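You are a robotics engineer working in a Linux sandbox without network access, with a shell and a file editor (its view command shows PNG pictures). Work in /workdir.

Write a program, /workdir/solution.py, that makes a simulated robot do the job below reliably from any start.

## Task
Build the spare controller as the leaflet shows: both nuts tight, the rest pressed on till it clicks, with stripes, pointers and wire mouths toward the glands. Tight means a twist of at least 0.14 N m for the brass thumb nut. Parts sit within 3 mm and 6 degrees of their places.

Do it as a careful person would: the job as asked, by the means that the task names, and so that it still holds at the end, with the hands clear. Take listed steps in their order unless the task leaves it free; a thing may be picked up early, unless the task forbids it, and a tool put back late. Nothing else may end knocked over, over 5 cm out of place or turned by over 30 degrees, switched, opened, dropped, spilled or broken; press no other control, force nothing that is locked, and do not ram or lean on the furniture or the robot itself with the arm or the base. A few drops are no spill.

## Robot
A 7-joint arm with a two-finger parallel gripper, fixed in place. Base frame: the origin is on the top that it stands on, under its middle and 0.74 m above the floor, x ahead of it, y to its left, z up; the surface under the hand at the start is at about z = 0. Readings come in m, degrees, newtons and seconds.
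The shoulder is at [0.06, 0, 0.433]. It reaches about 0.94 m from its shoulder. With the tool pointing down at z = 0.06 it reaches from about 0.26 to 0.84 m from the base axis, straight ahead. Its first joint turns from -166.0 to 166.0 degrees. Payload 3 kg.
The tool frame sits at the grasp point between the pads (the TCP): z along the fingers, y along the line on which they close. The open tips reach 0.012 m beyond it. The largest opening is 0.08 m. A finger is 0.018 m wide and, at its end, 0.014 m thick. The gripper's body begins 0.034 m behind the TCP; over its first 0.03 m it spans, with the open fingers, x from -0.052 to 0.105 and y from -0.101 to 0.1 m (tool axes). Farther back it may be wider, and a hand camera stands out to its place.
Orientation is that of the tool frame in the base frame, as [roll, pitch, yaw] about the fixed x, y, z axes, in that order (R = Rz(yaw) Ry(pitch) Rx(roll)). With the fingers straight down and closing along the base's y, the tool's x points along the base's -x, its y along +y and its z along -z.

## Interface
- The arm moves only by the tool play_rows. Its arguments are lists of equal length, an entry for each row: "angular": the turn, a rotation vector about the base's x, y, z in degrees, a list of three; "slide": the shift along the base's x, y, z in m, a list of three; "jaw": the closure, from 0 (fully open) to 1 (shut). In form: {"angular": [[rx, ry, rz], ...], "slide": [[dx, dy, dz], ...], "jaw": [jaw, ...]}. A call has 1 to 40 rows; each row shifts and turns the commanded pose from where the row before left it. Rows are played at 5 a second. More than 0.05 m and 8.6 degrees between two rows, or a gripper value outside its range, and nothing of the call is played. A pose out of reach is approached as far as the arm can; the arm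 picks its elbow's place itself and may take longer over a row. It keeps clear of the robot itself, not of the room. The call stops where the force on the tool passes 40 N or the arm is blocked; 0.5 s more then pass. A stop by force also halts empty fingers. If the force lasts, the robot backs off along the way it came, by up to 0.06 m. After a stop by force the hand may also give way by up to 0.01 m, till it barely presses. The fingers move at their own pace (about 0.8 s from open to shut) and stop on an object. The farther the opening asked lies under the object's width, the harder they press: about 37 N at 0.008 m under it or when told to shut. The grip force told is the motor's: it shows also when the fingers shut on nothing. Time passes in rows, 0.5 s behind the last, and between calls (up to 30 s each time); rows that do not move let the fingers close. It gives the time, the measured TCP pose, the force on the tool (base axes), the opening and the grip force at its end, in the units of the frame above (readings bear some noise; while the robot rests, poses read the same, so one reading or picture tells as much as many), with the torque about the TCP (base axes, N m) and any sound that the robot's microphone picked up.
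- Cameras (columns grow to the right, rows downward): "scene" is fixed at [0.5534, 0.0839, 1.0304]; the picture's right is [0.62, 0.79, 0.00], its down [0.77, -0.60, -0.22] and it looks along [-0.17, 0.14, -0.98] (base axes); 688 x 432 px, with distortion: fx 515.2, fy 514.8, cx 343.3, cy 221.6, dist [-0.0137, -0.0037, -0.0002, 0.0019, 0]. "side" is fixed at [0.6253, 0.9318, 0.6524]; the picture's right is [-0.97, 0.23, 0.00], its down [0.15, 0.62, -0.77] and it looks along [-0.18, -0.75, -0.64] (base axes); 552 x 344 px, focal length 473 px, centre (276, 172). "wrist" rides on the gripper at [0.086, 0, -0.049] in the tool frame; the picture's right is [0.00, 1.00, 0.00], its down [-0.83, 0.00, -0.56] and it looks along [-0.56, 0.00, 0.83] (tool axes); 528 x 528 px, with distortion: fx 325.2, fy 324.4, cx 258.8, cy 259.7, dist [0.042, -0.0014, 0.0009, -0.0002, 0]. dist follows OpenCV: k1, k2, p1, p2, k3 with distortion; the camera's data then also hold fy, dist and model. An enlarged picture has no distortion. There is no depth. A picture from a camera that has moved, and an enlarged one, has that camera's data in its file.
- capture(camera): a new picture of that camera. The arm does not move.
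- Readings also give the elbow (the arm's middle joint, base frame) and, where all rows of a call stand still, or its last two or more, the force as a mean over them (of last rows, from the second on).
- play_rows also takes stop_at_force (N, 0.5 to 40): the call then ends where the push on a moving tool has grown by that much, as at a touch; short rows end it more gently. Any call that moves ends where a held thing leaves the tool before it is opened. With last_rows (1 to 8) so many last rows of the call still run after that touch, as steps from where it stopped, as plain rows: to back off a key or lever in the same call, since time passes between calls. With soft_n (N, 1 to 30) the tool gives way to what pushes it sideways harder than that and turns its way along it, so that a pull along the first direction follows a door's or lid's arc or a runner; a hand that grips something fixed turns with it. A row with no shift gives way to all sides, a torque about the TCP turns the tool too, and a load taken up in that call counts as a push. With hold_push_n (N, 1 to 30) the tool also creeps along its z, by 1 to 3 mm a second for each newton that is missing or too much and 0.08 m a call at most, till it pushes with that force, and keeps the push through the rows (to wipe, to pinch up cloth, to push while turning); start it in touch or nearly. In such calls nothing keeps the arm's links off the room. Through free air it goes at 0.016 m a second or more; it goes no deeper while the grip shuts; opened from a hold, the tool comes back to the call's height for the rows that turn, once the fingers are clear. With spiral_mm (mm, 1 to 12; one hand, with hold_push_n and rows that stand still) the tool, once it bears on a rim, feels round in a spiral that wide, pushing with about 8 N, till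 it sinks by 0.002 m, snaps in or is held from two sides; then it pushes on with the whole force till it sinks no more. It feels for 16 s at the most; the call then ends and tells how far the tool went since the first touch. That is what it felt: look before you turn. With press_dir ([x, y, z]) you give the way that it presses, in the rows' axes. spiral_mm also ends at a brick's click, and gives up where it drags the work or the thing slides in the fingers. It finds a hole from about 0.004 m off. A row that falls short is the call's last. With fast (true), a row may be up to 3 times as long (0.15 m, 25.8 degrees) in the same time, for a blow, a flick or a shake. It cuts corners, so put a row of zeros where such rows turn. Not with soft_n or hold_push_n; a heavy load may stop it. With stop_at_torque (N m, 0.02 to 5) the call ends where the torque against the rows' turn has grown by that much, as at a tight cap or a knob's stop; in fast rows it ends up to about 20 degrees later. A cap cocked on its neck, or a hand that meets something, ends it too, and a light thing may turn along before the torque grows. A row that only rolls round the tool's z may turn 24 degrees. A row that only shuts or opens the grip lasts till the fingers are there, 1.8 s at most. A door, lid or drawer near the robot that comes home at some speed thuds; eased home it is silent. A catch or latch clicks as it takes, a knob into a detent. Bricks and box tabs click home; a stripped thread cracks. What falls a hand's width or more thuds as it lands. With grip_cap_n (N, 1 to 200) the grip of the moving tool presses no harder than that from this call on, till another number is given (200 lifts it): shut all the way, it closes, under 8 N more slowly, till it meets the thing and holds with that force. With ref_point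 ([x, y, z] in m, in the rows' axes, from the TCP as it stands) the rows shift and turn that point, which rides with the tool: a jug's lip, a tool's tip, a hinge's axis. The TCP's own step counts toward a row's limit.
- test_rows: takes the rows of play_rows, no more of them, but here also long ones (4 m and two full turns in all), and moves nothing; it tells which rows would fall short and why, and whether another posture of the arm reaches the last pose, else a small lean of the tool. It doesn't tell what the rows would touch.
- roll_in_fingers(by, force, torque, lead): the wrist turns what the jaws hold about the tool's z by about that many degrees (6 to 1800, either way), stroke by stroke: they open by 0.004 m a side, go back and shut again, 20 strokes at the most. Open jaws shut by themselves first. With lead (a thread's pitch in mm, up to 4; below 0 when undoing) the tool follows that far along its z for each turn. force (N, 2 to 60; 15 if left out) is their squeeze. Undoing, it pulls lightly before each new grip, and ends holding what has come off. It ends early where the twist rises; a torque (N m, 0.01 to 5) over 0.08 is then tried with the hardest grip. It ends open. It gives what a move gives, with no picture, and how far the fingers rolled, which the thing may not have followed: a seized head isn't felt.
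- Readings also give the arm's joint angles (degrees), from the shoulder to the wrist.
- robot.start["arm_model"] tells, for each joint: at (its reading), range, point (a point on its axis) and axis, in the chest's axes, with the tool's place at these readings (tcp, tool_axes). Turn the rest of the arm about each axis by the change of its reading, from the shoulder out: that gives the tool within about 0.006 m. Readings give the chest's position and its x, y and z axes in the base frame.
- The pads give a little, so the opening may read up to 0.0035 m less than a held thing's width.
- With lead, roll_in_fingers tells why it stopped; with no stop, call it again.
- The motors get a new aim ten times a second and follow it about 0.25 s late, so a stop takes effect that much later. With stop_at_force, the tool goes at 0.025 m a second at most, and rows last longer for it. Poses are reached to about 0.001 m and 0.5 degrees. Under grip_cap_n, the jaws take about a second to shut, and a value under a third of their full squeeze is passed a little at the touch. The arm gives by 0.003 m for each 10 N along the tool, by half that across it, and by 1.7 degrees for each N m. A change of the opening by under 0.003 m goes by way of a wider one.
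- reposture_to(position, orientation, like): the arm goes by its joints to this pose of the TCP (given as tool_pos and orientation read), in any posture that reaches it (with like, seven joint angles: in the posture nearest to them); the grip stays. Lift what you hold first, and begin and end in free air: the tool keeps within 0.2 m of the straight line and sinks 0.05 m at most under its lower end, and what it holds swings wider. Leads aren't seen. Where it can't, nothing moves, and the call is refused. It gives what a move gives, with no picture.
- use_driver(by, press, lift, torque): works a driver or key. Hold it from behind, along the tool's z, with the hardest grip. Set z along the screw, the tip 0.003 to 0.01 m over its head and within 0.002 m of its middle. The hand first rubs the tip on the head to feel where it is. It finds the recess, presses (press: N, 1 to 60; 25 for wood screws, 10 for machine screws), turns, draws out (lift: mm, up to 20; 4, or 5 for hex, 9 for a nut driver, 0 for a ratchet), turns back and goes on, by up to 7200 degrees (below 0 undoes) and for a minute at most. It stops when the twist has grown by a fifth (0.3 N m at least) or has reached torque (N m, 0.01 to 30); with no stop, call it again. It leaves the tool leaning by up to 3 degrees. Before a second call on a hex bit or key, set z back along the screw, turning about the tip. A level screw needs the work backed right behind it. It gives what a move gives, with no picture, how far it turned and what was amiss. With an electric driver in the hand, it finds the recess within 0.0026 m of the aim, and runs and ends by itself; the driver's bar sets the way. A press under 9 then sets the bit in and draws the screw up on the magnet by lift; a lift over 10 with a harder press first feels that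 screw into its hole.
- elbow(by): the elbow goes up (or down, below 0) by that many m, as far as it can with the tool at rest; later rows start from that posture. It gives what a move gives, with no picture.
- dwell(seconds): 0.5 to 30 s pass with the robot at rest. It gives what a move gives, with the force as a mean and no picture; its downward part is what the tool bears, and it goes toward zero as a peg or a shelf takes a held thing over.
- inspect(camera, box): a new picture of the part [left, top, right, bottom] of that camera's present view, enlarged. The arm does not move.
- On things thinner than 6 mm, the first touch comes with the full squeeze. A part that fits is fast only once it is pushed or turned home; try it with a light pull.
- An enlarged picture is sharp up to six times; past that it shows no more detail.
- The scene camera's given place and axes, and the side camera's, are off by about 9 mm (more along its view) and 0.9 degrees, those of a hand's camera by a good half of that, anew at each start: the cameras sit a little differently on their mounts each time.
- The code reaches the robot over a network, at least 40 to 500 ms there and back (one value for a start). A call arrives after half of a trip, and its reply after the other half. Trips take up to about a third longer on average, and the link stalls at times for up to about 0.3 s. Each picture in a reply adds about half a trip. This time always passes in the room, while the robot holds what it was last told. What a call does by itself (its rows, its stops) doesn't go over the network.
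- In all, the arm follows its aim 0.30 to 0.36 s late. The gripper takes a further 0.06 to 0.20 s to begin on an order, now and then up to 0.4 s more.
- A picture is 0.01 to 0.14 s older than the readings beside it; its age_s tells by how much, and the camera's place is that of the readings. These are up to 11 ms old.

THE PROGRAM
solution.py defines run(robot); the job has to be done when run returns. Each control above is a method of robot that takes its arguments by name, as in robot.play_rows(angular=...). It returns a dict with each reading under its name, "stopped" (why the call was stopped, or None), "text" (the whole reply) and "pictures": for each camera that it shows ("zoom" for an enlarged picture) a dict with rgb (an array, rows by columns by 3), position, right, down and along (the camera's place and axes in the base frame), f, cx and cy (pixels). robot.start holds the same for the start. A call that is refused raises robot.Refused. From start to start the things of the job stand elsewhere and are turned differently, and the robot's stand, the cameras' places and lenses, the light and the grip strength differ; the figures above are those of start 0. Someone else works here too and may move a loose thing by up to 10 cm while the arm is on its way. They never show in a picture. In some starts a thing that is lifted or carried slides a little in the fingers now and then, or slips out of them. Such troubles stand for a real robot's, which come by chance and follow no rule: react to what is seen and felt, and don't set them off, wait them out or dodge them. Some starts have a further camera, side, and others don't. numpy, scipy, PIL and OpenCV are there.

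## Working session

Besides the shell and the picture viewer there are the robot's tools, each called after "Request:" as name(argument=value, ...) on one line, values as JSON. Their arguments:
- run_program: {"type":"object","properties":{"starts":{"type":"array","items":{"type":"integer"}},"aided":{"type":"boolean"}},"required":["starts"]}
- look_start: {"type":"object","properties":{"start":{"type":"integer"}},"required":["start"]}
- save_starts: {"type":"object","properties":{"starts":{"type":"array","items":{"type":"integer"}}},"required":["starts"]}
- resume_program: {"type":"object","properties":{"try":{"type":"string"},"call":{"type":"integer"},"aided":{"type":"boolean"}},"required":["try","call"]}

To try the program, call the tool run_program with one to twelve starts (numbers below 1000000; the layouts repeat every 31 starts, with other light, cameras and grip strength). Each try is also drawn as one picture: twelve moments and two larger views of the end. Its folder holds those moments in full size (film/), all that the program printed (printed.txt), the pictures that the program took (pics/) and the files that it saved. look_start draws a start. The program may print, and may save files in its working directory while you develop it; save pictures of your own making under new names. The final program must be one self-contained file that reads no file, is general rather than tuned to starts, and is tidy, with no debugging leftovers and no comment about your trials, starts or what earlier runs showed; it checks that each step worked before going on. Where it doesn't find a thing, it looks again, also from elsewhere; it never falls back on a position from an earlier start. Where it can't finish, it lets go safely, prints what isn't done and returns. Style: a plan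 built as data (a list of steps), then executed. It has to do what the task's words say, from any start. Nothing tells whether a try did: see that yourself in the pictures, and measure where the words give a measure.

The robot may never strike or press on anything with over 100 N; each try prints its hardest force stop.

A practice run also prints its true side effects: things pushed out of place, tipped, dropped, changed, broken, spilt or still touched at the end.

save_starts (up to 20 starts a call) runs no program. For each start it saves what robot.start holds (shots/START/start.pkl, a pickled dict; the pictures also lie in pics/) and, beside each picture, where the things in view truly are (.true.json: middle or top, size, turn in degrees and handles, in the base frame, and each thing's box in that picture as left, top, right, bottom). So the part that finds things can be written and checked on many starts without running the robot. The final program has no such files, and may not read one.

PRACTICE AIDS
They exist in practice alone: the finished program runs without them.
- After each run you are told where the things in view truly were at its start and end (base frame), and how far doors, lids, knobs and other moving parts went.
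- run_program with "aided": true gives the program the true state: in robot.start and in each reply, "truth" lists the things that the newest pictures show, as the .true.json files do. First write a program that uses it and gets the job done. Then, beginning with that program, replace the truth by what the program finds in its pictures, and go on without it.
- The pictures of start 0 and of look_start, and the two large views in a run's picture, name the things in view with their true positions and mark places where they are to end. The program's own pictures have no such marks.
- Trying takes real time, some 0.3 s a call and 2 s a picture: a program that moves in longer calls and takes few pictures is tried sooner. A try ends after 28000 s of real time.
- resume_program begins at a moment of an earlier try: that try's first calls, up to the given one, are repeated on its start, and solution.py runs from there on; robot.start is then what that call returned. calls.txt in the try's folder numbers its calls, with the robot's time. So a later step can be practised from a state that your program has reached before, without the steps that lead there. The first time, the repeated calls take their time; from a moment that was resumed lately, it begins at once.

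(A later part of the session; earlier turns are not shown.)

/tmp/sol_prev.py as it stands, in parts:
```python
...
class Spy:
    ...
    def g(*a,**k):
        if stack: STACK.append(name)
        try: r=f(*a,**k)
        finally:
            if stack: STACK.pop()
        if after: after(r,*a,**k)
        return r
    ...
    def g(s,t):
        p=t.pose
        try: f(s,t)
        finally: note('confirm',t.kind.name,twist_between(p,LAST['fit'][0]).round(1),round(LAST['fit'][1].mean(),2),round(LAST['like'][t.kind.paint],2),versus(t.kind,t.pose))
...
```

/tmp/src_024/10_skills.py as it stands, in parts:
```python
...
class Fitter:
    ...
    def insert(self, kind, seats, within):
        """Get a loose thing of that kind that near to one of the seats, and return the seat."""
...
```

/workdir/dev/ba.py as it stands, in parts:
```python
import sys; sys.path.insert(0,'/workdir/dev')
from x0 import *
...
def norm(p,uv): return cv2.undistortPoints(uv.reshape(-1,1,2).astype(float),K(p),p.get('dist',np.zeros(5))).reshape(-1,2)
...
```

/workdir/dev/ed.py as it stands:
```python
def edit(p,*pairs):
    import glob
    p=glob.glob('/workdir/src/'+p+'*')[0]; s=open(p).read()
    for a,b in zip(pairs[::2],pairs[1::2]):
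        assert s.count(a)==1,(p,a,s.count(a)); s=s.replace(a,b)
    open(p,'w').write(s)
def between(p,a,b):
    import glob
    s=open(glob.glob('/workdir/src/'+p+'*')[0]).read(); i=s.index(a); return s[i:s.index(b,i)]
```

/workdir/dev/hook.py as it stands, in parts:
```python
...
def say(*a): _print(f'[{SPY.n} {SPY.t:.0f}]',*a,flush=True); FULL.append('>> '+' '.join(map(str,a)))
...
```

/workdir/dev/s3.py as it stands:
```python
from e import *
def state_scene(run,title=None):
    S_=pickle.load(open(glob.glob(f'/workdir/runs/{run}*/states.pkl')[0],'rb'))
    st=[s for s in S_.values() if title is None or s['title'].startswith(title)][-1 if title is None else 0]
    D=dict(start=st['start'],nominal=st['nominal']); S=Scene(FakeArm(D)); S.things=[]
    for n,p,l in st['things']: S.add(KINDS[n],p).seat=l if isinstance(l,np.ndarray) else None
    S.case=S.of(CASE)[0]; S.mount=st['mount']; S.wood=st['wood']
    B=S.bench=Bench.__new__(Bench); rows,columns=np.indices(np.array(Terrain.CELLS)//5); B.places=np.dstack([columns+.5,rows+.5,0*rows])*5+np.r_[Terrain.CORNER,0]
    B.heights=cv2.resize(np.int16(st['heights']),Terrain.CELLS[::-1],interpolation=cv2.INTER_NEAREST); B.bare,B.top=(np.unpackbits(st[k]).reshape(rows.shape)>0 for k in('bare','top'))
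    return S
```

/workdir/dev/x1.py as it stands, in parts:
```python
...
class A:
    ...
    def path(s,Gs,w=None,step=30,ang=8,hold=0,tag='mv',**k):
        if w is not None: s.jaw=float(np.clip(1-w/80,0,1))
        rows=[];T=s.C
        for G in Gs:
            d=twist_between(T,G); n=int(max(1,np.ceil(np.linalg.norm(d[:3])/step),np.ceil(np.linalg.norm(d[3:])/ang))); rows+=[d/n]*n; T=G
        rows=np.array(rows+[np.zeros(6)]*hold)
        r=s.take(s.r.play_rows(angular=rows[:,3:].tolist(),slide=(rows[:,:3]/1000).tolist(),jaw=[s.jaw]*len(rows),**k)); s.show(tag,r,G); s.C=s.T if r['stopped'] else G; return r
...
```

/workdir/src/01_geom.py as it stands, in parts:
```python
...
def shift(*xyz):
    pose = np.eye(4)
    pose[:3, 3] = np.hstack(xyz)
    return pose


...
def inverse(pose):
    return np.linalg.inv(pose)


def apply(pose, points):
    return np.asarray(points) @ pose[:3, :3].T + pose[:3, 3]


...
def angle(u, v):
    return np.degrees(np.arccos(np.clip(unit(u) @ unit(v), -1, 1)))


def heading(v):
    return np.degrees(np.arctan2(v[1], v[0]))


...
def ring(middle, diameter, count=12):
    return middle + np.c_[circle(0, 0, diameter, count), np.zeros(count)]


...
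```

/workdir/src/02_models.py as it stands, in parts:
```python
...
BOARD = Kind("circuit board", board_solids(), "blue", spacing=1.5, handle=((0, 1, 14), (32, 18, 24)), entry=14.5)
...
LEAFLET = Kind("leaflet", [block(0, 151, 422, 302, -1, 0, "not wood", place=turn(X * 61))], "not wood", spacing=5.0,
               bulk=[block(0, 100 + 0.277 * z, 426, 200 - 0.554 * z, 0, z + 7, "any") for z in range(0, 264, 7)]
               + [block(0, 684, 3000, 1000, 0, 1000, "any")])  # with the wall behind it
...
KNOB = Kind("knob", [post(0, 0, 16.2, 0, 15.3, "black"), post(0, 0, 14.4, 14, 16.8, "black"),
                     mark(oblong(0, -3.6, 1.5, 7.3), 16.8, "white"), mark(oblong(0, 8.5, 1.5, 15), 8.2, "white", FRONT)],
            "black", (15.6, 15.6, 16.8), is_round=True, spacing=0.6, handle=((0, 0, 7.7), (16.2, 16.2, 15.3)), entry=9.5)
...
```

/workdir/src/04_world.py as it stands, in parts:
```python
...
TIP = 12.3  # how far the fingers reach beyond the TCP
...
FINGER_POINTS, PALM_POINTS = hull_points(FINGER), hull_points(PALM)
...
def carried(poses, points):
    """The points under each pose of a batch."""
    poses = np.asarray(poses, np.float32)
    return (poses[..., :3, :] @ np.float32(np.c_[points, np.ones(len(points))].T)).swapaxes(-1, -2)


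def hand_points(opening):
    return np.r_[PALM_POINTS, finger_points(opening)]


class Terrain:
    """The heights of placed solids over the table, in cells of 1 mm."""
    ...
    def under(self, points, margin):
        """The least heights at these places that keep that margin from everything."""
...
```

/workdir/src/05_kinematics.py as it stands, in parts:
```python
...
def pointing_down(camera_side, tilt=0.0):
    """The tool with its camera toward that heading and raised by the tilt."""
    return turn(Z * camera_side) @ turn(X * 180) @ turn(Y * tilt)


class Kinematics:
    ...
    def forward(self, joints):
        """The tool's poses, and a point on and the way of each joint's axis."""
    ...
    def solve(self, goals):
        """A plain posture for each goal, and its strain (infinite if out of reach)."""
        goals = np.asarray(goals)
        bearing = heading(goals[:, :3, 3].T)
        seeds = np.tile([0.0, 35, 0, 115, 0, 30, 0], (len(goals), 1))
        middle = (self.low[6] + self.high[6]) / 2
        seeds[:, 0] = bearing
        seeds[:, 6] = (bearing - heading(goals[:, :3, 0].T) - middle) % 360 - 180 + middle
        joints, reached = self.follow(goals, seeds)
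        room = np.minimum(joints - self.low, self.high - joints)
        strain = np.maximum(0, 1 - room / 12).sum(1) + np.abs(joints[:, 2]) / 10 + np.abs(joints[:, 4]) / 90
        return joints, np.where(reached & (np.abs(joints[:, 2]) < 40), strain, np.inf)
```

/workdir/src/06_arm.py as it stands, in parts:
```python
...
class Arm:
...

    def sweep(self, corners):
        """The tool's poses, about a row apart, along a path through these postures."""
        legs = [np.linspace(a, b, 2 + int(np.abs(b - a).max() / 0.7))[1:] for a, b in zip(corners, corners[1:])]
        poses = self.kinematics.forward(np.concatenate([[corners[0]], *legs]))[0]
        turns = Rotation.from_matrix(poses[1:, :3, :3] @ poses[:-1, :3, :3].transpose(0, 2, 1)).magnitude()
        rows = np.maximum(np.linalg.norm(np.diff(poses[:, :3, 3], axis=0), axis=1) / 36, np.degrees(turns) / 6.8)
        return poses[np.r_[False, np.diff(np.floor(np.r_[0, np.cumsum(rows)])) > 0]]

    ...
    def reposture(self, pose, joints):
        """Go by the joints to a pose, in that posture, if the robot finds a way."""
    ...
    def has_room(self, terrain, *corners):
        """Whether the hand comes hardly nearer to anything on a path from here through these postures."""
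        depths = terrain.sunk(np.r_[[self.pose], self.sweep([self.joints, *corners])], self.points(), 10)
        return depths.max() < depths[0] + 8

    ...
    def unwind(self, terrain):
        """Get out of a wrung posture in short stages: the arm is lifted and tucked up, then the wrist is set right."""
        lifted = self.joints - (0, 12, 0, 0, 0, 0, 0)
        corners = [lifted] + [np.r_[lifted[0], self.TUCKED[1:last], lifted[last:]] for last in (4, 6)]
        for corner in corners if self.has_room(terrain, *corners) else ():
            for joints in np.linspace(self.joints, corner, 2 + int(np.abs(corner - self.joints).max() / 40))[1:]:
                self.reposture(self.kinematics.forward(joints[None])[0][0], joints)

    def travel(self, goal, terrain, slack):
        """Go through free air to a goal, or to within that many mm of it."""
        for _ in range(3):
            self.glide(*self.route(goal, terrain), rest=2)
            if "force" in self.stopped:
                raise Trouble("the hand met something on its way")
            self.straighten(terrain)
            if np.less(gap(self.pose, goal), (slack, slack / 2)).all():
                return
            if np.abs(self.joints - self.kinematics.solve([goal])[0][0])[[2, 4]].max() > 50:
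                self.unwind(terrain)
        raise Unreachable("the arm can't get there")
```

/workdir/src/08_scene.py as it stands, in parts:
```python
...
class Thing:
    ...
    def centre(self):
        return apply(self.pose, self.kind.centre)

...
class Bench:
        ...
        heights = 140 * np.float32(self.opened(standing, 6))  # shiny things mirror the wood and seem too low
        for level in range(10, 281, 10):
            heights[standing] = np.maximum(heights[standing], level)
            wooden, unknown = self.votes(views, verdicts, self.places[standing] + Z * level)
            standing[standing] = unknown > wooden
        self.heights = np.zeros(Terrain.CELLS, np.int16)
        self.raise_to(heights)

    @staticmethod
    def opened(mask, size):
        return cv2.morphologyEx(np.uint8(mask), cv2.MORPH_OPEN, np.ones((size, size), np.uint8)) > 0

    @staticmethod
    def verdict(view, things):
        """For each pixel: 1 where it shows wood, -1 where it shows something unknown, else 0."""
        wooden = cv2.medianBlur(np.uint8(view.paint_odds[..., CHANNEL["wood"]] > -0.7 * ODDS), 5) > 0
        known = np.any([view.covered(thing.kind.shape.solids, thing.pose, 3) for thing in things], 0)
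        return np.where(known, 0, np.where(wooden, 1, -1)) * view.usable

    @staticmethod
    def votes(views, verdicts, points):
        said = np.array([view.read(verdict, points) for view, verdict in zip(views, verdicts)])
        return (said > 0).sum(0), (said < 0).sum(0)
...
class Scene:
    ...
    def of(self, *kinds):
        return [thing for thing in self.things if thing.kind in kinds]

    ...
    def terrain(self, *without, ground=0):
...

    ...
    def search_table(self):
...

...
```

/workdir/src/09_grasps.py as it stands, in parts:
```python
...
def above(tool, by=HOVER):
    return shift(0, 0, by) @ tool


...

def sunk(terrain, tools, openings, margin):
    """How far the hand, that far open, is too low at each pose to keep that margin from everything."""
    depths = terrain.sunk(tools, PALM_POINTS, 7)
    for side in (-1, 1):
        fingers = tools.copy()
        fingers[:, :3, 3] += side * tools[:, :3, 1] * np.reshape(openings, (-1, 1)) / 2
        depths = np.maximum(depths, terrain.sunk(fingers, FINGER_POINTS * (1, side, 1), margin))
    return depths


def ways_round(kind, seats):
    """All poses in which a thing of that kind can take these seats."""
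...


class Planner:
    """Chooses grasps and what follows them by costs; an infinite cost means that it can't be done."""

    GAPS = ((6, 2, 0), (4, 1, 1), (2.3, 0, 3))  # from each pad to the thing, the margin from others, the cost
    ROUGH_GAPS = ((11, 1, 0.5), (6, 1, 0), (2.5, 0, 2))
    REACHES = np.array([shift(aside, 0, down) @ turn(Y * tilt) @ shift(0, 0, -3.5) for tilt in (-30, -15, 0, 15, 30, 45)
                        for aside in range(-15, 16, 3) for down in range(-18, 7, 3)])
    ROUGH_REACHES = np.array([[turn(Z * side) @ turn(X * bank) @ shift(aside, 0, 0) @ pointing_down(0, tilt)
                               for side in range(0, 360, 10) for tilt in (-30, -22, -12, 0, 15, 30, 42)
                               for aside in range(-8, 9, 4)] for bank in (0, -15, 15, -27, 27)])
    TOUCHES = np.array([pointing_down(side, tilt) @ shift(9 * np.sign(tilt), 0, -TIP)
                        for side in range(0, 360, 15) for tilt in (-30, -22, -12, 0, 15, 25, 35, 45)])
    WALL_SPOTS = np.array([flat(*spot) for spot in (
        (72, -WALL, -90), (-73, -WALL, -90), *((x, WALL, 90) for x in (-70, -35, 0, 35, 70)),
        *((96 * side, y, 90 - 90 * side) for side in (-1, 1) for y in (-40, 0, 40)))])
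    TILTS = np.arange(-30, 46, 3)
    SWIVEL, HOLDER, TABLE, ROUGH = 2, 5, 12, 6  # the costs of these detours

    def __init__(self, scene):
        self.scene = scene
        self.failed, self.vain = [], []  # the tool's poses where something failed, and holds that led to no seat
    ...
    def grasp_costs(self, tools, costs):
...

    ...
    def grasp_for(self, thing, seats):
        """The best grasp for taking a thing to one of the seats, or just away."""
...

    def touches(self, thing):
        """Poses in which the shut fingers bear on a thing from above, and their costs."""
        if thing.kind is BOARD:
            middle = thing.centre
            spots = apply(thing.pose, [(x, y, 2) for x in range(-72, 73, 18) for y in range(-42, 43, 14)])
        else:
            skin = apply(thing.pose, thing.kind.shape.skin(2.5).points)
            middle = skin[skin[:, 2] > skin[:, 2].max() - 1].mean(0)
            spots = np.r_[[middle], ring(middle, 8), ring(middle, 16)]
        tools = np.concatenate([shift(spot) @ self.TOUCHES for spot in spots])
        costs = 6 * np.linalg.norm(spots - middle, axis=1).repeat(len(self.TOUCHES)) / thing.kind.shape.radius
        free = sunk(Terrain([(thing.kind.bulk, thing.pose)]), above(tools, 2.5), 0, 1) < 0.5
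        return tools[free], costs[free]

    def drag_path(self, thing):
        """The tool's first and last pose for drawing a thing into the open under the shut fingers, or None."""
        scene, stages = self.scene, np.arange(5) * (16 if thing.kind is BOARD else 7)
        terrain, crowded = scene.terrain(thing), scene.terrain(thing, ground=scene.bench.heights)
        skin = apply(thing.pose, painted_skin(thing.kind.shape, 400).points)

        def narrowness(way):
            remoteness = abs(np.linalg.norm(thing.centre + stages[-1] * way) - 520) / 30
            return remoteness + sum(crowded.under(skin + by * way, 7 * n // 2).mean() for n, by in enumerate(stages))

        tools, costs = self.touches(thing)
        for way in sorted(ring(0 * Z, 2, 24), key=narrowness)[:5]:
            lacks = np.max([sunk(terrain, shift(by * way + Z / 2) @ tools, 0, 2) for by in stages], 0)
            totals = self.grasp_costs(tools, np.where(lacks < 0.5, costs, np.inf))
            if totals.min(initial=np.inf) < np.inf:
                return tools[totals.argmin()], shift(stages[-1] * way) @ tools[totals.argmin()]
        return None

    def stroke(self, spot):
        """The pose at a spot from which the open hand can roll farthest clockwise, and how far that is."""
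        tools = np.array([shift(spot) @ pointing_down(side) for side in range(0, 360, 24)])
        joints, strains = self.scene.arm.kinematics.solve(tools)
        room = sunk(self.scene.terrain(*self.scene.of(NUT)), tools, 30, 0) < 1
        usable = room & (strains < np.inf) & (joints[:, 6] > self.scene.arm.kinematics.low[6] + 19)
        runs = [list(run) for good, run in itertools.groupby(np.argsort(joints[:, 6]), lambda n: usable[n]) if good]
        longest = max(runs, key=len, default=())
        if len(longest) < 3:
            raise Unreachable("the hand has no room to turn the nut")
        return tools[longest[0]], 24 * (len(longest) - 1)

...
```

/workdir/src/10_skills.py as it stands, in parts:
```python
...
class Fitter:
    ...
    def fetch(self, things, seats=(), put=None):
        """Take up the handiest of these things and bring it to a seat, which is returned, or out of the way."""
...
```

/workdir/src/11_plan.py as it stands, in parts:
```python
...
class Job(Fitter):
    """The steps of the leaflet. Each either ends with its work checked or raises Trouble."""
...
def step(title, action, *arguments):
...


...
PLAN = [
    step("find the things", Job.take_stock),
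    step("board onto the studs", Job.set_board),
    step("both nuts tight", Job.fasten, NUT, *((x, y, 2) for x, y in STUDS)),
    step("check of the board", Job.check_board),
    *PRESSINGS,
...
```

View /tmp/p.png

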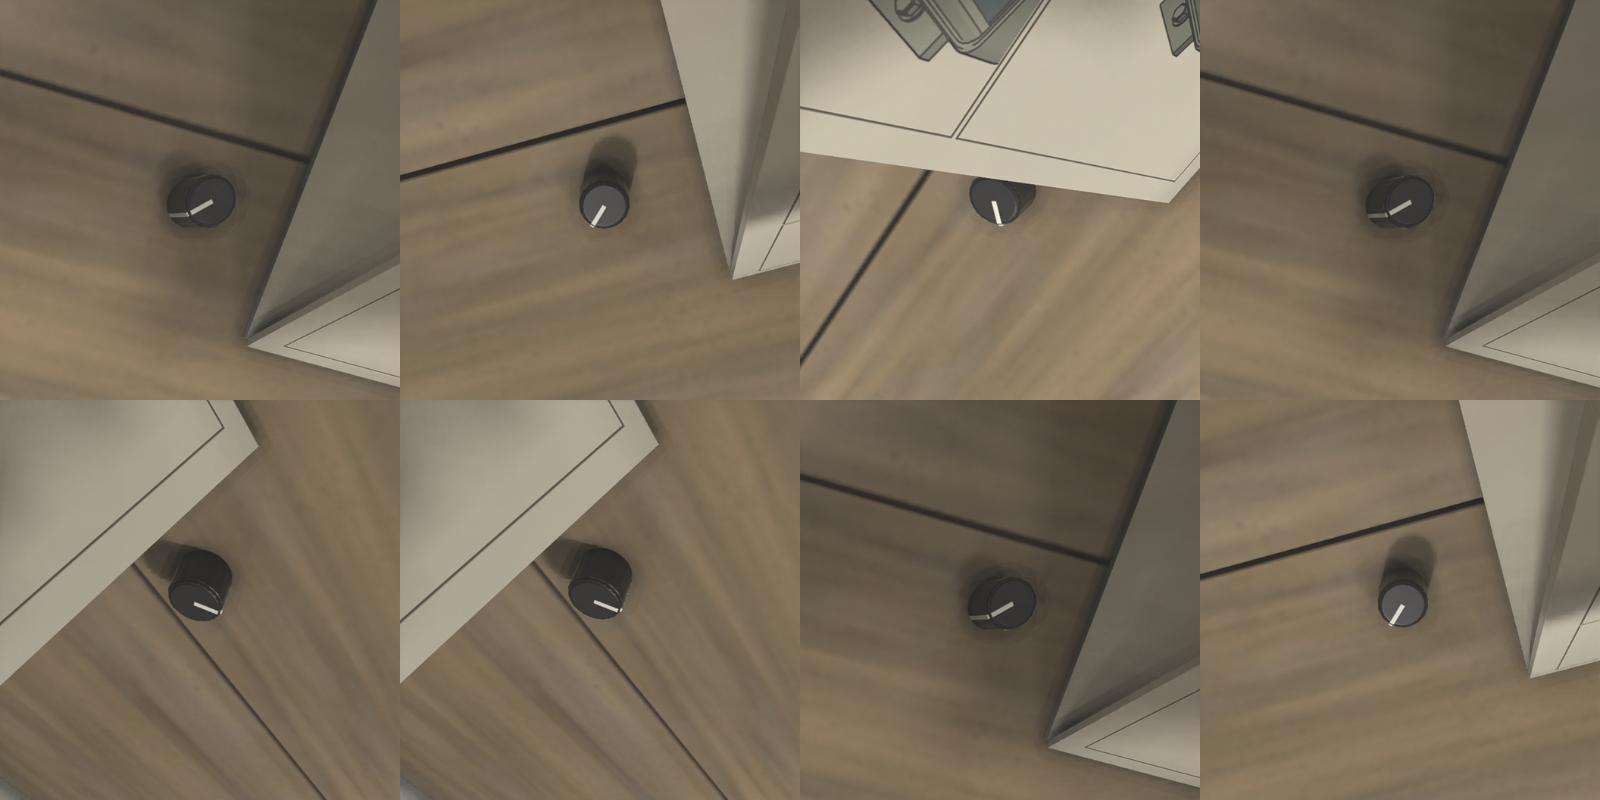

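```bash
cd /workdir/dev; export OMP_NUM_THREADS=1; cat > /tmp/e2.py <<'E'
import sys; sys.path.insert(0,'/workdir/dev')
from ed import *
edit('06',between('06','        lifted = self.joints - (0, 12','    def travel'),'''        for lift in (12, 0):
            lifted = self.joints - (0, lift, 0, 0, 0, 0, 0)
            corners = [lifted] + [np.r_[lifted[0], self.TUCKED[1:last], lifted[last:]] for last in (4, 6)]
            if self.has_room(terrain, *corners):
                stages = self.between([self.joints, *corners], 40)
                for pose, joints in zip(self.kinematics.forward(stages)[0], stages):
                    self.reposture(pose, joints)
                return

''','''    def sweep(self, corners):''','''    @staticmethod
    def between(corners, step):
        """The postures after the first along a path through these, less than that many degrees apart."""
        legs = zip(corners, corners[1:])
        return np.concatenate([np.linspace(a, b, 2 + int(np.abs(b - a).max() / step))[1:] for a, b in legs])

    def sweep(self, corners):''',
'''        legs = [np.linspace(a, b, 2 + int(np.abs(b - a).max() / 0.7))[1:] for a, b in zip(corners, corners[1:])]
        poses = self.kinematics.forward(np.concatenate([[corners[0]], *legs]))[0]
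''','''        poses = self.kinematics.forward(np.r_[[corners[0]], self.between(corners, 0.7)])[0]
''')
edit('02','0, z + 7, "any") for z in range(0, 264, 7)]','0, z + 4, "any") for z in range(0, 265, 4)]')
edit('09','''def sunk(terrain, tools, openings, margin):
    """How far the hand, that far open, is too low at each pose to keep that margin from everything."""
    depths = terrain.sunk(tools, PALM_POINTS, 7)''','''def sunk(terrain, tools, openings, margin, palm_margin=7):
    """How far the hand, that far open, is too low at each pose to keep these margins from everything."""
    depths = terrain.sunk(tools, PALM_POINTS, palm_margin)''',
between('09','    TOUCHES = ','    WALL_SPOTS'),'''    TOUCHES = np.array([pointing_down(side, tilt) @ shift(9 * np.sign(tilt), 0, -TIP)
                        for side in range(0, 360, 6) for tilt in (-30, -22, -12, 0, 15, 25, 35, 45, 50)])
''',
between('09','    def touches(','    def drag_path'),'''    def touches(self, thing):
        """Poses in which the shut fingers bear on a thing from above, and their costs."""
        top = Terrain([(thing.kind.bulk, thing.pose)])
        if thing.kind is BOARD:
            middle, touches = thing.centre, self.TOUCHES[::2]
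            spots = apply(thing.pose, [(x, y, 2) for x in range(-72, 73, 18) for y in range(-42, 43, 14)])
        else:
            skin = apply(thing.pose, thing.kind.shape.skin(2.5).points)
            middle = skin[skin[:, 2] > skin[:, 2].max() - 1].mean(0)
            touches = np.concatenate([self.TOUCHES @ shift(0, aside, 0) for aside in (-9, 0, 9)])
            spots = [spot for spot in (middle, *ring(middle, 7, 8), *ring(middle, 16, 8))
                     if top.under(ring(spot, 4), 0).min() > middle[2] - 2]
        tools = np.array([shift(spot) @ touches for spot in spots]).reshape(-1, 4, 4)
        tools = tools[sunk(top, above(tools, 2.5), 0, 1) < 0.5]
        tips = carried(tools, [Z * TIP])[:, 0]
        return tools, 6 * np.linalg.norm((tips - middle)[:, :2], axis=1) / thing.kind.shape.radius

''',
between('09','        tools, costs = self.touches(thing)','    def stroke'),'''        (touches, costs), ways = self.touches(thing), sorted(ring(0 * Z, 2, 24), key=narrowness)[:5]
        for margin in (7, 4, 2):  # the palm's, which is cut down only at need
            possible = sunk(terrain, above(touches, 0.5), 0, 2, margin) < 0.5
            totals = self.grasp_costs(touches, np.where(possible, costs, np.inf))
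            for way in ways:
                tools = touches[np.argsort(totals)[:np.isfinite(totals).sum()]]
                for by in stages[1:]:
                    tools = tools[sunk(terrain, shift(by * way + Z / 2) @ tools, 0, 2, margin) < 0.5]
                if len(tools):
                    return tools[0], shift(stages[-1] * way) @ tools[0]
        return None

''')
E
python3 /tmp/e2.py; cat > k7.py <<'E'
from s3 import *
S=state_scene('030_start106'); P=Planner(S); K=S.arm.kinematics
knob=max(S.of(KNOB),key=lambda t:t.centre[0]); b=heading(knob.centre-X*60); Lf=S.of(LEAFLET)[0]; L=Lf.pose; k0=knob.pose
seats=ways_round(KNOB,[S.of(BOARD)[0].pose@shift(34,34,10.5)])
def clear(tools,pts):
    p=carried(inverse(Lf.pose)@tools,pts)
    d1=(p[...,2]*np.cos(np.radians(61))-p[...,1]*np.sin(np.radians(61))); d2=-211-p[...,0]
    return np.where((d1>0)&(d2>0),np.hypot(d1,d2),np.maximum(d1,d2)).min(1)
for dx,dy in ((0,0),(-2,-3),(-3,-5),(2,2)):
    Lf.pose=L@shift(dx,dy,0); knob.pose=k0; print('leaflet',dx,dy)
    for n in range(4):
        t=time.time(); g=P.grasp_for(knob,seats); t1=time.time()-t
        if g.cost<np.inf:
            T=knob.pose@inverse(g.hold.pose); print('   grasp',g.cost,g.hold.rough,g.hold.bite,angle(-T[:3,2],Z),K.solve([T]),t1); break
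        t=time.time(); p=P.drag_path(knob)
        if not p: print('   none',time.time()-t); break
        T=p[0]; d=p[1][:3,3]-T[:3,3]
        print('   drag',round(heading(T[:3,0])-b),angle(-T[:3,2],Z).round(),apply(inverse(T),knob.centre+Z*8.4),'way',d@L[:3,:3],'clear',clear(T[None],hand_points(0)),K.solve([T]),round(t1),round(time.time()-t))
        knob.pose=shift(d)@knob.pose
E
python3 k7.py
```

```text
leaflet 0 0
   drag -60 50.0 [-7.38 -2.81 14.09] way [  0.07 -28.    -0.  ] clear [8.96] (array([[ 22.83,  93.26,  -9.6 ,  31.67, -51.87,  50.58, -74.49]]), array([inf])) 1 0
   grasp 17.050197479097797 False 7.5 30.00000000000008 (array([[ 19.55,  85.34,  -4.14,  44.67, -35.13,  39.76,  85.58]]), array([1.17])) 0.168959379196167
leaflet -2 -3
   drag -54 50.0 [-6.63 -0.02 14.99] way [ -7.18 -27.06  -0.  ] clear [6.06] (array([[ 21.17,  88.01,  -6.26,  41.02, -61.15,  43.97, -72.14]]), array([1.89])) 1 0
   grasp 16.832834618231146 False 5.866667 30.00000000000008 (array([[ 19.81,  88.35,  -3.86,  39.09, -33.85,  42.21,  84.02]]), array([1.37])) 0.1579573154449463
leaflet -3 -5
   drag -54 50.0 [-6.63 -0.02 14.99] way [ -7.18 -27.06  -0.  ] clear [4.17] (array([[ 21.17,  88.01,  -6.26,  41.02, -61.15,  43.97, -72.14]]), array([1.89])) 1 0
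   grasp 17.57442002417081 False 8.8 45.00000000000007 (array([[ 21.89,  89.23,  -5.85,  40.08, -55.03,  42.19, -77.06]]), array([1.88])) 0.16538310050964355
leaflet 2 2
   drag -54 50.0 [-6.63 -0.02 14.99] way [  0.07 -28.    -0.  ] clear [11.73] (array([[ 21.17,  88.01,  -6.26,  41.02, -61.15,  43.97, -72.14]]), array([1.89])) 1 0
   grasp 15.859638737499278 False 8.8 30.000000000000107 (array([[ 19.31,  86.09,  -4.07,  43.3 , -34.79,  40.2 , -95.08]]), array([1.22])) 0.175384521484375
```

```bash
cd /workdir/dev; export OMP_NUM_THREADS=1; cat > /tmp/e3.py <<'E'
import sys; sys.path.insert(0,'/workdir/dev')
from ed import *
edit('05','''np.abs(joints[:, 4]) / 90
''','''np.abs(joints[:, 4]) / 90
        strain += np.maximum(0, 42 - joints[:, 3]) / 4  # an arm that is all but stretched has no reach to spare
''')
E
python3 /tmp/e3.py; python3 k7.py | cut -c1-220; cat > /tmp/x.py <<'E'
def far(job):
    S=job.scene
    for _ in range(6):
        if len(S.of(KNOB))<2: S.search_table()
        k=max(S.of(KNOB),key=lambda t:t.centre[0]); say('knob',k.centre,angle(k.pose[:3,2],Z))
        if k.centre[0]<750: return
        job.fetch([k])
PLAN[1:]=[step('far',far)]; Job.ATTEMPTS=4
E
cd ..; ./mk dev/hook.py /tmp/x.py
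```

```text
leaflet 0 0
   drag -60 50.0 [-7.38 -2.81 14.09] way [  0.07 -28.    -0.  ] clear [8.96] (array([[ 22.83,  93.26,  -9.6 ,  31.67, -51.87,  50.58, -74.49]]), array([inf])) 1 0
   grasp 17.050197479097797 False 7.5 30.00000000000008 (array([[ 19.55,  85.34,  -4.14,  44.67, -35.13,  39.76,  85.58]]), array([1.17])) 0.1700444221496582
leaflet -2 -3
   drag -54 50.0 [-6.63 -0.02 14.99] way [ -7.18 -27.06  -0.  ] clear [6.06] (array([[ 21.17,  88.01,  -6.26,  41.02, -61.15,  43.97, -72.14]]), array([2.13])) 1 0
   grasp 17.01550289041506 False 5.866667 30.000000000000107 (array([[ 19.81,  88.33,  -3.86,  39.12, -33.86,  42.19, -95.97]]), array([2.09])) 0.16019582748413086
leaflet -3 -5
   drag -54 50.0 [-6.63 -0.02 14.99] way [ -7.18 -27.06  -0.  ] clear [4.17] (array([[ 21.17,  88.01,  -6.26,  41.02, -61.15,  43.97, -72.14]]), array([2.13])) 1 0
   grasp 17.57442002417081 False 8.8 45.00000000000007 (array([[ 21.89,  89.23,  -5.85,  40.08, -55.03,  42.19, -77.06]]), array([2.36])) 0.17023730278015137
leaflet 2 2
   drag -54 50.0 [-6.63 -0.02 14.99] way [  0.07 -28.    -0.  ] clear [11.73] (array([[ 21.17,  88.01,  -6.26,  41.02, -61.15,  43.97, -72.14]]), array([2.13])) 1 0
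   grasp 15.859638737499278 False 8.8 30.000000000000107 (array([[ 19.31,  86.09,  -4.07,  43.3 , -34.79,  40.2 , -95.08]]), array([1.22])) 0.17177128791809082
```

Request:
run_program(starts=[137,44,75,106], aided=true)

```text
start 137: the program ran to its end; ended at 459 s after 243 calls; force stops 0; side effects: none; picture: runs/041_start137/film.png
truly, at the start (base frame, m): circuit board middle [0.702, 0.42, 0.013], turned 5.0 degrees; capacitor middle [0.632, 0.157, 0.02], turned 134.0 degrees; capacitor middle [0.368, 0.272, 0.011], turned 94.0 degrees; relay middle [0.578, 0.056, 0.009], turned -131.0 degrees; blade fuse middle [0.554, 0.038, 0.004], turned -39.0 degrees; two-way terminal plug middle [0.255, 0.141, 0.012], turned 102.0 degrees; three-way terminal plug middle [0.355, 0.18, 0.012], turned 31.0 degrees; four-way terminal plug middle [0.466, -0.125, 0.012], turned -139.0 degrees; control knob middle [0.428, 0.32, 0.009], turned 106.0 degrees; control knob middle [0.861, 0.177, 0.009], turned 179.0 degrees; brass thumb nut middle [0.653, 0.113, 0.01], turned 82.0 degrees; brass thumb nut middle [0.569, -0.01, 0.01], turned 27.0 degrees; leaflet middle [0.727, -0.034, 0.133], turned -135.0 degrees; long parts holder middle [0.35, -0.025, 0.007], turned -135.0 degrees; short parts holder middle [0.424, -0.071, 0.007], turned -135.0 degrees
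truly, at the end (base frame, m): circuit board middle [0.702, 0.42, 0.013], turned 5.0 degrees; capacitor middle [0.632, 0.157, 0.02], turned 134.0 degrees; capacitor middle [0.368, 0.272, 0.011], turned 94.0 degrees; relay middle [0.578, 0.056, 0.009], turned -131.0 degrees; blade fuse middle [0.554, 0.038, 0.004], turned -39.0 degrees; two-way terminal plug middle [0.255, 0.141, 0.012], turned 102.0 degrees; three-way terminal plug middle [0.355, 0.18, 0.012], turned 31.0 degrees; four-way terminal plug middle [0.466, -0.125, 0.012], turned -139.0 degrees; control knob middle [0.428, 0.32, 0.009], turned 106.0 degrees; control knob middle [0.861, 0.177, 0.009], turned 179.0 degrees; brass thumb nut middle [0.653, 0.113, 0.01], turned 82.0 degrees; brass thumb nut middle [0.569, -0.01, 0.01], turned 27.0 degrees; long parts holder middle [0.35, -0.025, 0.007], turned -135.0 degrees; short parts holder middle [0.424, -0.071, 0.007], turned -135.0 degrees; leaflet middle [0.727, -0.034, 0.133], turned -135.0 degrees
[182 342] stock lacking ['knob'] 489 MB
[242 455] knob [428.45 320.14   9.25] 6.722620413208828e-06
[243 459] The controller is built.
[243 459] end 114 pictures 433 s real 32 s cpu 489 MB

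start 44: the program ran to its end; ended at 527 s after 248 calls; force stops 0; side effects: none; picture: runs/041_start44/film.png
truly, at the start (base frame, m): circuit board middle [0.702, 0.42, 0.013], turned 5.0 degrees; capacitor middle [0.632, 0.157, 0.02], turned 134.0 degrees; capacitor middle [0.368, 0.272, 0.011], turned 94.0 degrees; relay middle [0.578, 0.056, 0.009], turned -131.0 degrees; blade fuse middle [0.554, 0.038, 0.004], turned -39.0 degrees; two-way terminal plug middle [0.255, 0.141, 0.012], turned 102.0 degrees; three-way terminal plug middle [0.355, 0.18, 0.012], turned 31.0 degrees; four-way terminal plug middle [0.466, -0.125, 0.012], turned -139.0 degrees; control knob middle [0.428, 0.32, 0.009], turned 105.0 degrees; control knob middle [0.861, 0.177, 0.009], turned 179.0 degrees; brass thumb nut middle [0.653, 0.113, 0.01], turned 82.0 degrees; brass thumb nut middle [0.569, -0.01, 0.01], turned 27.0 degrees; long parts holder middle [0.35, -0.025, 0.007], turned -135.0 degrees; short parts holder middle [0.424, -0.071, 0.007], turned -135.0 degrees; leaflet middle [0.727, -0.035, 0.133], turned -135.0 degrees
truly, at the end (base frame, m): circuit board middle [0.702, 0.42, 0.013], turned 5.0 degrees; capacitor middle [0.632, 0.157, 0.02], turned 134.0 degrees; capacitor middle [0.368, 0.272, 0.011], turned 94.0 degrees; relay middle [0.578, 0.056, 0.009], turned -131.0 degrees; blade fuse middle [0.554, 0.038, 0.004], turned -39.0 degrees; two-way terminal plug middle [0.255, 0.141, 0.012], turned 102.0 degrees; three-way terminal plug middle [0.355, 0.18, 0.012], turned 31.0 degrees; four-way terminal plug middle [0.466, -0.125, 0.012], turned -139.0 degrees; control knob middle [0.428, 0.32, 0.009], turned 105.0 degrees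; control knob middle [0.867, 0.178, 0.008], turned -131.0 degrees; brass thumb nut middle [0.653, 0.113, 0.01], turned 82.0 degrees; brass thumb nut middle [0.569, -0.01, 0.01], turned 27.0 degrees; long parts holder middle [0.35, -0.025, 0.007], turned -135.0 degrees; short parts holder middle [0.424, -0.071, 0.007], turned -135.0 degrees; leaflet middle [0.728, -0.034, 0.133], turned -135.0 degrees
[113 216] stock lacking [] 469 MB
[113 216] knob [861.62 177.77   8.9 ] 2.4148365394514667e-06
[123 246] far: the knob isn't where it was put
[151 297] knob [865.47 177.12   8.83] 2.699869328381916e-06
[165 334] knob [857.05 187.05   7.76] 90.00012303524578
[182 373] knob [858.82 185.2    6.96] 89.99930218306898
[199 414] knob [861.11 183.56   7.54] 89.99937426462061
[209 442] far: the knob isn't where it was put
[216 453] knob [863.23 182.01   7.24] 90.00805222348873
[228 482] far: the knob isn't where it was put
[235 493] knob [865.24 180.38   7.19] 90.00339367698126
[246 520] far: the knob isn't where it was put
[248 527] Not done: far
[248 527] end 92 pictures 463 s real 38 s cpu 469 MB

start 75: the program ran to its end; ended at 667 s after 338 calls; force stops 0; side effects: none; picture: runs/041_start75/film.png
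truly, at the start (base frame, m): circuit board middle [0.702, 0.42, 0.013], turned 5.0 degrees; capacitor middle [0.632, 0.157, 0.02], turned 134.0 degrees; capacitor middle [0.368, 0.272, 0.011], turned 94.0 degrees; relay middle [0.578, 0.056, 0.009], turned -131.0 degrees; blade fuse middle [0.554, 0.038, 0.004], turned -39.0 degrees; two-way terminal plug middle [0.255, 0.141, 0.012], turned 102.0 degrees; three-way terminal plug middle [0.355, 0.18, 0.012], turned 31.0 degrees; four-way terminal plug middle [0.466, -0.125, 0.012], turned -139.0 degrees; control knob middle [0.428, 0.32, 0.009], turned 105.0 degrees; control knob middle [0.861, 0.177, 0.009], turned 179.0 degrees; brass thumb nut middle [0.653, 0.113, 0.01], turned 82.0 degrees; brass thumb nut middle [0.569, -0.01, 0.01], turned 27.0 degrees; leaflet middle [0.727, -0.035, 0.133], turned -135.0 degrees; short parts holder middle [0.424, -0.071, 0.007], turned -135.0 degrees; long parts holder middle [0.35, -0.025, 0.007], turned -135.0 degrees
truly, at the end (base frame, m): circuit board middle [0.702, 0.42, 0.013], turned 5.0 degrees; capacitor middle [0.632, 0.157, 0.02], turned 134.0 degrees; capacitor middle [0.368, 0.272, 0.011], turned 94.0 degrees; relay middle [0.578, 0.056, 0.009], turned -131.0 degrees; blade fuse middle [0.554, 0.038, 0.004], turned -39.0 degrees; two-way terminal plug middle [0.255, 0.141, 0.012], turned 102.0 degrees; three-way terminal plug middle [0.355, 0.18, 0.012], turned 31.0 degrees; four-way terminal plug middle [0.466, -0.125, 0.012], turned -139.0 degrees; control knob middle [0.428, 0.32, 0.009], turned 105.0 degrees; control knob middle [0.868, 0.175, 0.008], turned -131.0 degrees; brass thumb nut middle [0.653, 0.113, 0.01], turned 82.0 degrees; brass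 thumb nut middle [0.569, -0.01, 0.01], turned 27.0 degrees; long parts holder middle [0.35, -0.025, 0.007], turned -135.0 degrees; short parts holder middle [0.424, -0.071, 0.007], turned -135.0 degrees; leaflet middle [0.727, -0.035, 0.133], turned -135.0 degrees
[118 221] stock lacking [] 469 MB
[118 221] knob [861.86 177.97   8.96] 1.2074182697257333e-06
[133 261] knob [855.32 186.49   7.92] 89.99984872729279
[149 298] knob [856.33 185.99   7.83] 90.01027843341669
[164 330] knob [858.66 183.18   7.43] 90.00570399962416
[176 358] far: the knob isn't where it was put
[191 382] knob [859.77 182.17   7.87] 90.0009426216274
[201 407] far: the knob isn't where it was put
[262 503] knob [860.35 182.75   7.84] 89.99887063730314
[276 535] knob [863.21 180.61   7.67] 90.00162930409
[293 572] knob [865.14 177.75   8.1 ] 89.9998199763757
[303 596] far: the knob isn't where it was put
[326 635] knob [865.   177.89   7.67] 90.0010866536589
[336 661] far: the knob isn't where it was put
[338 666] Not done: far
[338 666] end 126 pictures 611 s real 43 s cpu 469 MB

start 106: the program ran to its end; ended at 394 s after 197 calls; force stops 0; side effects: none; picture: runs/041_start106/film.png
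truly, at the start (base frame, m): circuit board middle [0.702, 0.42, 0.013], turned 5.0 degrees; capacitor middle [0.632, 0.157, 0.02], turned 134.0 degrees; capacitor middle [0.368, 0.272, 0.011], turned 94.0 degrees; relay middle [0.578, 0.056, 0.009], turned -131.0 degrees; blade fuse middle [0.554, 0.038, 0.004], turned -39.0 degrees; two-way terminal plug middle [0.255, 0.141, 0.012], turned 102.0 degrees; three-way terminal plug middle [0.355, 0.18, 0.012], turned 31.0 degrees; four-way terminal plug middle [0.466, -0.125, 0.012], turned -139.0 degrees; control knob middle [0.428, 0.32, 0.009], turned 105.0 degrees; control knob middle [0.861, 0.177, 0.009], turned 179.0 degrees; brass thumb nut middle [0.653, 0.113, 0.01], turned 82.0 degrees; brass thumb nut middle [0.569, -0.01, 0.01], turned 27.0 degrees
truly, at the end (base frame, m): circuit board middle [0.702, 0.42, 0.013], turned 5.0 degrees; capacitor middle [0.632, 0.157, 0.02], turned 134.0 degrees; capacitor middle [0.368, 0.272, 0.011], turned 94.0 degrees; relay middle [0.578, 0.056, 0.009], turned -131.0 degrees; blade fuse middle [0.554, 0.038, 0.004], turned -39.0 degrees; two-way terminal plug middle [0.255, 0.141, 0.012], turned 102.0 degrees; three-way terminal plug middle [0.355, 0.18, 0.012], turned 31.0 degrees; four-way terminal plug middle [0.466, -0.125, 0.012], turned -139.0 degrees; control knob middle [0.428, 0.32, 0.009], turned 105.0 degrees; control knob middle [0.861, 0.178, 0.008], turned -134.0 degrees; brass thumb nut middle [0.653, 0.113, 0.01], turned 82.0 degrees; brass thumb nut middle [0.569, -0.01, 0.01], turned 27.0 degrees; long parts holder middle [0.35, -0.025, 0.007], turned -135.0 degrees; short parts holder middle [0.424, -0.071, 0.007], turned -135.0 degrees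; leaflet middle [0.727, -0.035, 0.133], turned -135.0 degrees
[112 200] stock lacking [] 468 MB
[112 200] knob [860.79 176.69   9.03] 6.668185343934157e-06
[122 230] far: the knob isn't where it was put
[129 241] knob [853.56 183.93   7.91] 89.9998372299596
[139 267] far: the knob isn't where it was put
[145 276] knob [855.76 181.78   7.92] 90.01083590578673
[160 312] knob [858.73 178.97   7.93] 90.00926662364786
[170 340] far: the knob isn't where it was put
[185 363] knob [859.78 178.87   7.58] 89.99983783239071
[195 388] far: the knob isn't where it was put
[197 394] Not done: far
[197 394] end 78 pictures 367 s real 32 s cpu 468 MB
```

```bash
cd /workdir; grep -E "drag|study|confirm" runs/041_start106/full.txt | awk '/drag/{f=1} f' | grep -v "study/go" | cut -c1-330 | head -48; echo; grep "study black" runs/041_start137/full.txt | cut -c1-150
```

```text
113 209 drag/go 28  [854.2 179.9  92. ] t50 F[0.0, 0.7, 0.9] w80.1  ## J[25, 78, -10, 52, -54, 47, -71] T[0.03, -0.03, -0.05] g0.1
>> confirm knob [ 0.3  0.   0.  -0.  -0.   0.9] 0.36 1.82 err [ 0.1 -0.2  0. ] yaw 2 tilt 0/0
115 211 drag 1 {'grip_cap_n': 200} [854.2 179.8  92.1] t50 F[-0.1, -0.6, 0.6] w0.0  ## J[25, 78, -10, 52, -54, 47, -71] T[-0.01, -0.01, -0.01] g23.7
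116 214 drag/come_down 14 {'stop_at_force': 5} [854.5 179.6  40.4] t50 F[-0.5, 0.5, -0.6] w0.0  ## J[23, 90, -10, 36, -52, 50, -74] T[0.01, 0.0, 0.04] g24.1
117 217 drag 14 {'stop_at_force': 3} [854.8 179.3  32. ] t50 F[-0.6, 0.1, 0.3] w0.0 stopped in row 12: the force on the tool changed by as much as was asked; the commanded pose now lies on the row's line, as far along as the tool got ## J[22, 97, -10, 26, -50, 52, -77] T[0.02, 0.01, -0.01] g24.2
118 221 drag 15 {'hold_push_n': 4, 'press_dir': [0, 0, -1], 'stop_at_force': 25} [834.7 199.   21.8] t50 F[0.3, 0.2, -0.3] w0.0  ## J[26, 89, -10, 40, -54, 49, -69] T[0.0, 0.0, -0.01] g24.3
119 224 drag 10  [834.3 199.1  81.7] t50 F[0.2, 0.2, 0.0] w0.0  ## J[27, 76, -11, 56, -56, 47, -67] T[-0.01, 0.01, 0.0] g24.1
>> study black [841. 196.  -1.] None sup None
>> study black [841. 196.  15.] knob [854. 184.   8.] t90 err [-0.4 -0.  -0.1] yaw -1 tilt 90/90 like 1.94 sup 0.22
130 247 drag/go 15  [840.  184.5  90. ] t50 F[0.4, -0.4, 0.3] w0.0  ## J[40, 78, -35, 65, -29, 30, -79] T[0.02, -0.01, 0.0] g24.0
>> confirm knob [0.3 0.4 0.  0.  0.  0.5] 0.26 1.94 err [-0.4 -0.  -0.1] yaw -1 tilt 90/90
132 248 drag 1 {'grip_cap_n': 200} [840.  184.4  90. ] t50 F[-0.2, 0.4, -0.7] w0.0  ## J[40, 78, -35, 65, -29, 31, -79] T[-0.03, 0.02, -0.01] g24.3
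133 251 drag/come_down 14 {'stop_at_force': 5} [840.1 183.9  38.4] t50 F[1.2, 0.4, -0.2] w0.0  ## J[37, 86, -35, 55, -28, 32, -77] T[0.01, -0.02, 0.02] g23.8
134 254 drag 14 {'stop_at_force': 3} [840.7 184.5  29.7] t50 F[-0.1, -0.6, 1.3] w0.0 stopped in row 12: the force on the tool changed by as much as was asked; the commanded pose now lies on the row's line, as far along as the tool got ## J[37, 88, -34, 53, -28, 33, -77] T[0.01, -0.01, 0.03] g24.6
135 258 drag 15 {'hold_push_n': 4, 'press_dir': [0, 0, -1], 'stop_at_force': 25} [821.5 202.5  14.8] t50 F[1.3, -2.6, 2.8] w0.0  ## J[40, 88, -35, 56, -29, 33, -74] T[-0.02, -0.03, -0.01] g24.3
136 261 drag 10  [821.2 204.   73.4] t50 F[-0.3, 0.8, 0.5] w0.0  ## J[43, 78, -35, 67, -30, 31, -75] T[0.06, 0.03, 0.02] g23.9
>> study black [835. 202.  -8.] None sup None
>> study black [835. 202.  15.] knob [856. 182.   8.] t90 err [-0.3 -1.3 -0.1] yaw 180 tilt 90/90 like 1.97 sup 0.26
146 282 drag/go 15  [858.9 194.6  88.5] t50 F[0.5, 0.3, 0.0] w0.0  ## J[37, 82, -34, 54, -26, 35, -82] T[0.01, 0.03, -0.01] g23.7
147 284 drag/go reposture_to  [859.2 193.7  90.4] t50 F[0.1, -0.3, -0.3] w0.0  ## J[23, 78, -7, 51, -60, 44, -72] T[-0.01, -0.03, -0.02] g23.5
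>> confirm knob [0. 0. 0. 0. 0. 0.] 0.0 1.97 err [-0.3 -1.3 -0.1] yaw 180 tilt 90/90
149 285 drag 1 {'grip_cap_n': 200} [859.3 194.1  90.6] t50 F[-0.3, -0.7, 1.5] w0.0  ## J[23, 78, -7, 51, -60, 44, -72] T[0.02, -0.01, 0.04] g24.2
150 289 drag/come_down 14 {'stop_at_force': 5} [858.6 194.5  38.3] t50 F[0.3, -0.1, 0.1] w0.0  ## J[22, 90, -6, 36, -58, 46, -75] T[-0.01, -0.02, 0.02] g23.8
151 292 drag 15 {'stop_at_force': 3} [859.  194.7  29.7] t50 F[-0.3, -0.9, 0.3] w0.0 stopped in row 13: the force on the tool changed by as much as was asked; the commanded pose now lies on the row's line, as far along as the tool got ## J[22, 96, -6, 27, -56, 48, -79] T[0.01, -0.01, 0.0] g23.6
152 296 drag 15 {'hold_push_n': 4, 'press_dir': [0, 0, -1], 'stop_at_force': 25} [839.  214.2  18.4] t50 F[-0.5, -0.3, -0.8] w0.0  ## J[24, 90, -7, 39, -59, 46, -71] T[0.0, 0.0, -0.03] g23.9
153 299 drag 11  [839.3 214.4  79.3] t50 F[-1.2, 0.7, 1.4] w0.0  ## J[26, 76, -8, 56, -61, 44, -69] T[-0.01, 0.0, -0.05] g23.9
>> study black [836. 202.  -4.] knob [859. 179.   8.] t90 err [-0.3 -1.1 -0.1] yaw 180 tilt 90/90 like 2.01 sup 0.27
161 319 drag/go 21  [853.4 179.8  91.2] t50 F[0.9, -0.2, -0.2] w0.0  ## J[26, 75, -14, 58, -55, 39, -71] T[-0.03, -0.03, -0.02] g24.1
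>> confirm knob [0. 0. 0. 0. 0. 0.] 0.0 2.01 err [-0.3 -1.1 -0.1] yaw 180 tilt 90/90
163 321 drag 1 {'grip_cap_n': 200} [853.4 179.8  91.4] t50 F[0.3, -0.6, -0.1] w0.0  ## J[26, 75, -14, 58, -55, 39, -71] T[-0.01, 0.0, 0.04] g23.5
164 324 drag/come_down 14 {'stop_at_force': 5} [853.2 179.6  38.8] t50 F[0.3, -0.2, -0.2] w0.0  ## J[25, 85, -14, 46, -54, 41, -72] T[0.02, 0.01, 0.03] g23.6
165 327 drag 14 {'stop_at_force': 3} [853.5 179.8  29.8] t50 F[0.1, -0.1, 1.4] w0.0 stopped in row 12: the force on the tool changed by as much as was asked; the commanded pose now lies on the row's line, as far along as the tool got ## J[24, 88, -14, 43, -53, 41, -72] T[0.0, -0.03, 0.01] g24.0
166 331 drag 15 {'hold_push_n': 4, 'press_dir': [0, 0, -1], 'stop_at_force': 25} [833.3 199.7  18.6] t50 F[0.0, -0.2, 0.8] w0.0  ## J[28, 86, -14, 48, -55, 41, -68] T[-0.01, 0.02, -0.01] g23.8
167 334 drag 10  [832.9 199.4  79.4] t50 F[0.2, 0.4, 0.1] w0.0  ## J[29, 74, -15, 62, -56, 39, -67] T[-0.04, 0.0, -0.02] g24.0
>> study black [839. 199.  -4.] None sup None
>> study black [839. 199.  15.] None sup None
>> study black [861. 179.   4.] knob [860. 179.   8.] t90 err [-0.2 -0.1 -0.5] yaw 0 tilt 90/90 like 1.94 sup 0.33
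186 368 drag/go 10  [854.2 179.3  89.9] t50 F[-1.0, 0.4, 0.3] w0.0  ## J[41, 85, -42, 54, -12, 39, -85] T[0.0, -0.02, 0.03] g24.0
>> confirm knob [0. 0. 0. 0. 0. 0.] 0.0 1.94 err [-0.2 -0.1 -0.5] yaw 0 tilt 90/90
188 369 drag 1 {'grip_cap_n': 200} [854.2 179.3  89.8] t50 F[-0.4, -1.1, -0.2] w0.0  ## J[40, 85, -42, 54, -12, 39, -85] T[0.01, -0.01, -0.02] g24.3
189 373 drag/come_down 14 {'stop_at_force': 5} [854.8 178.9  38.4] t50 F[0.3, -0.5, -0.8] w0.0  ## J[34, 96, -42, 37, -12, 44, -83] T[-0.03, -0.01, 0.02] g24.0
190 376 drag 15 {'stop_at_force': 3} [854.4 179.3  30. ] t50 F[-0.3, 0.8, 2.0] w0.0 stopped in row 13: the force on the tool changed by as much as was asked; the commanded pose now lies on the row's line, as far along as the tool got ## J[31, 99, -40, 29, -15, 47, -82] T[0.01, 0.02, 0.01] g24.0
191 380 drag 15 {'hold_push_n': 4, 'press_dir': [0, 0, -1], 'stop_at_force': 25} [835.1 198.4  20.5] t50 F[-0.3, -0.8, 0.1] w0.0  ## J[38, 94, -39, 42, -16, 43, -79] T[-0.01, -0.03, 0.02] g23.6
192 382 drag 10  [835.1 197.5  80.7] t50 F[1.4, 0.1, 0.4] w0.0  ## J[43, 82, -39, 59, -18, 38, -80] T[0.01, 0.01, 0.02] g24.0
>> study black [840. 198.  -2.] None sup None

>> study black [368. 266.  13.] capacitor [372. 272.  11.] t90 err [ 0.2  0.1 -0.1] yaw 0 tilt 90/90 like 1.83 sup 0.38
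>> study black [623. 158.  22.] capacitor [630. 155.  20.] t90 err [0.3 0.7 0.4] yaw 1 tilt 90/90 like 1.87 sup 0.42
>> study black [428. 320.   4.] knob [428. 320.   9.] t0 err [0.5 0.2 0.3] yaw 0 tilt 0/0 like 1.44 sup 0.46
>> study black [863. 176.   4.] None sup None
>> study black [569. 242.  22.] None sup None
>> study black [635. 182.  22.] None sup None
>> study black [527. 221.   4.] None sup None
>> study black [863. 176.   4.] None sup None
>> study black [497.  56.   4.] None sup 0.03
>> study black [ 374. -124.    4.] None sup None
>> study black [452. -43.  13.] None sup 0.04
>> study black [458.  95.   4.] None sup []
>> study black [566. 239.  31.] None sup 0.04
>> study black [617. 137.  13.] None sup None
>> study black [467. 164.   4.] None sup 0.11
```

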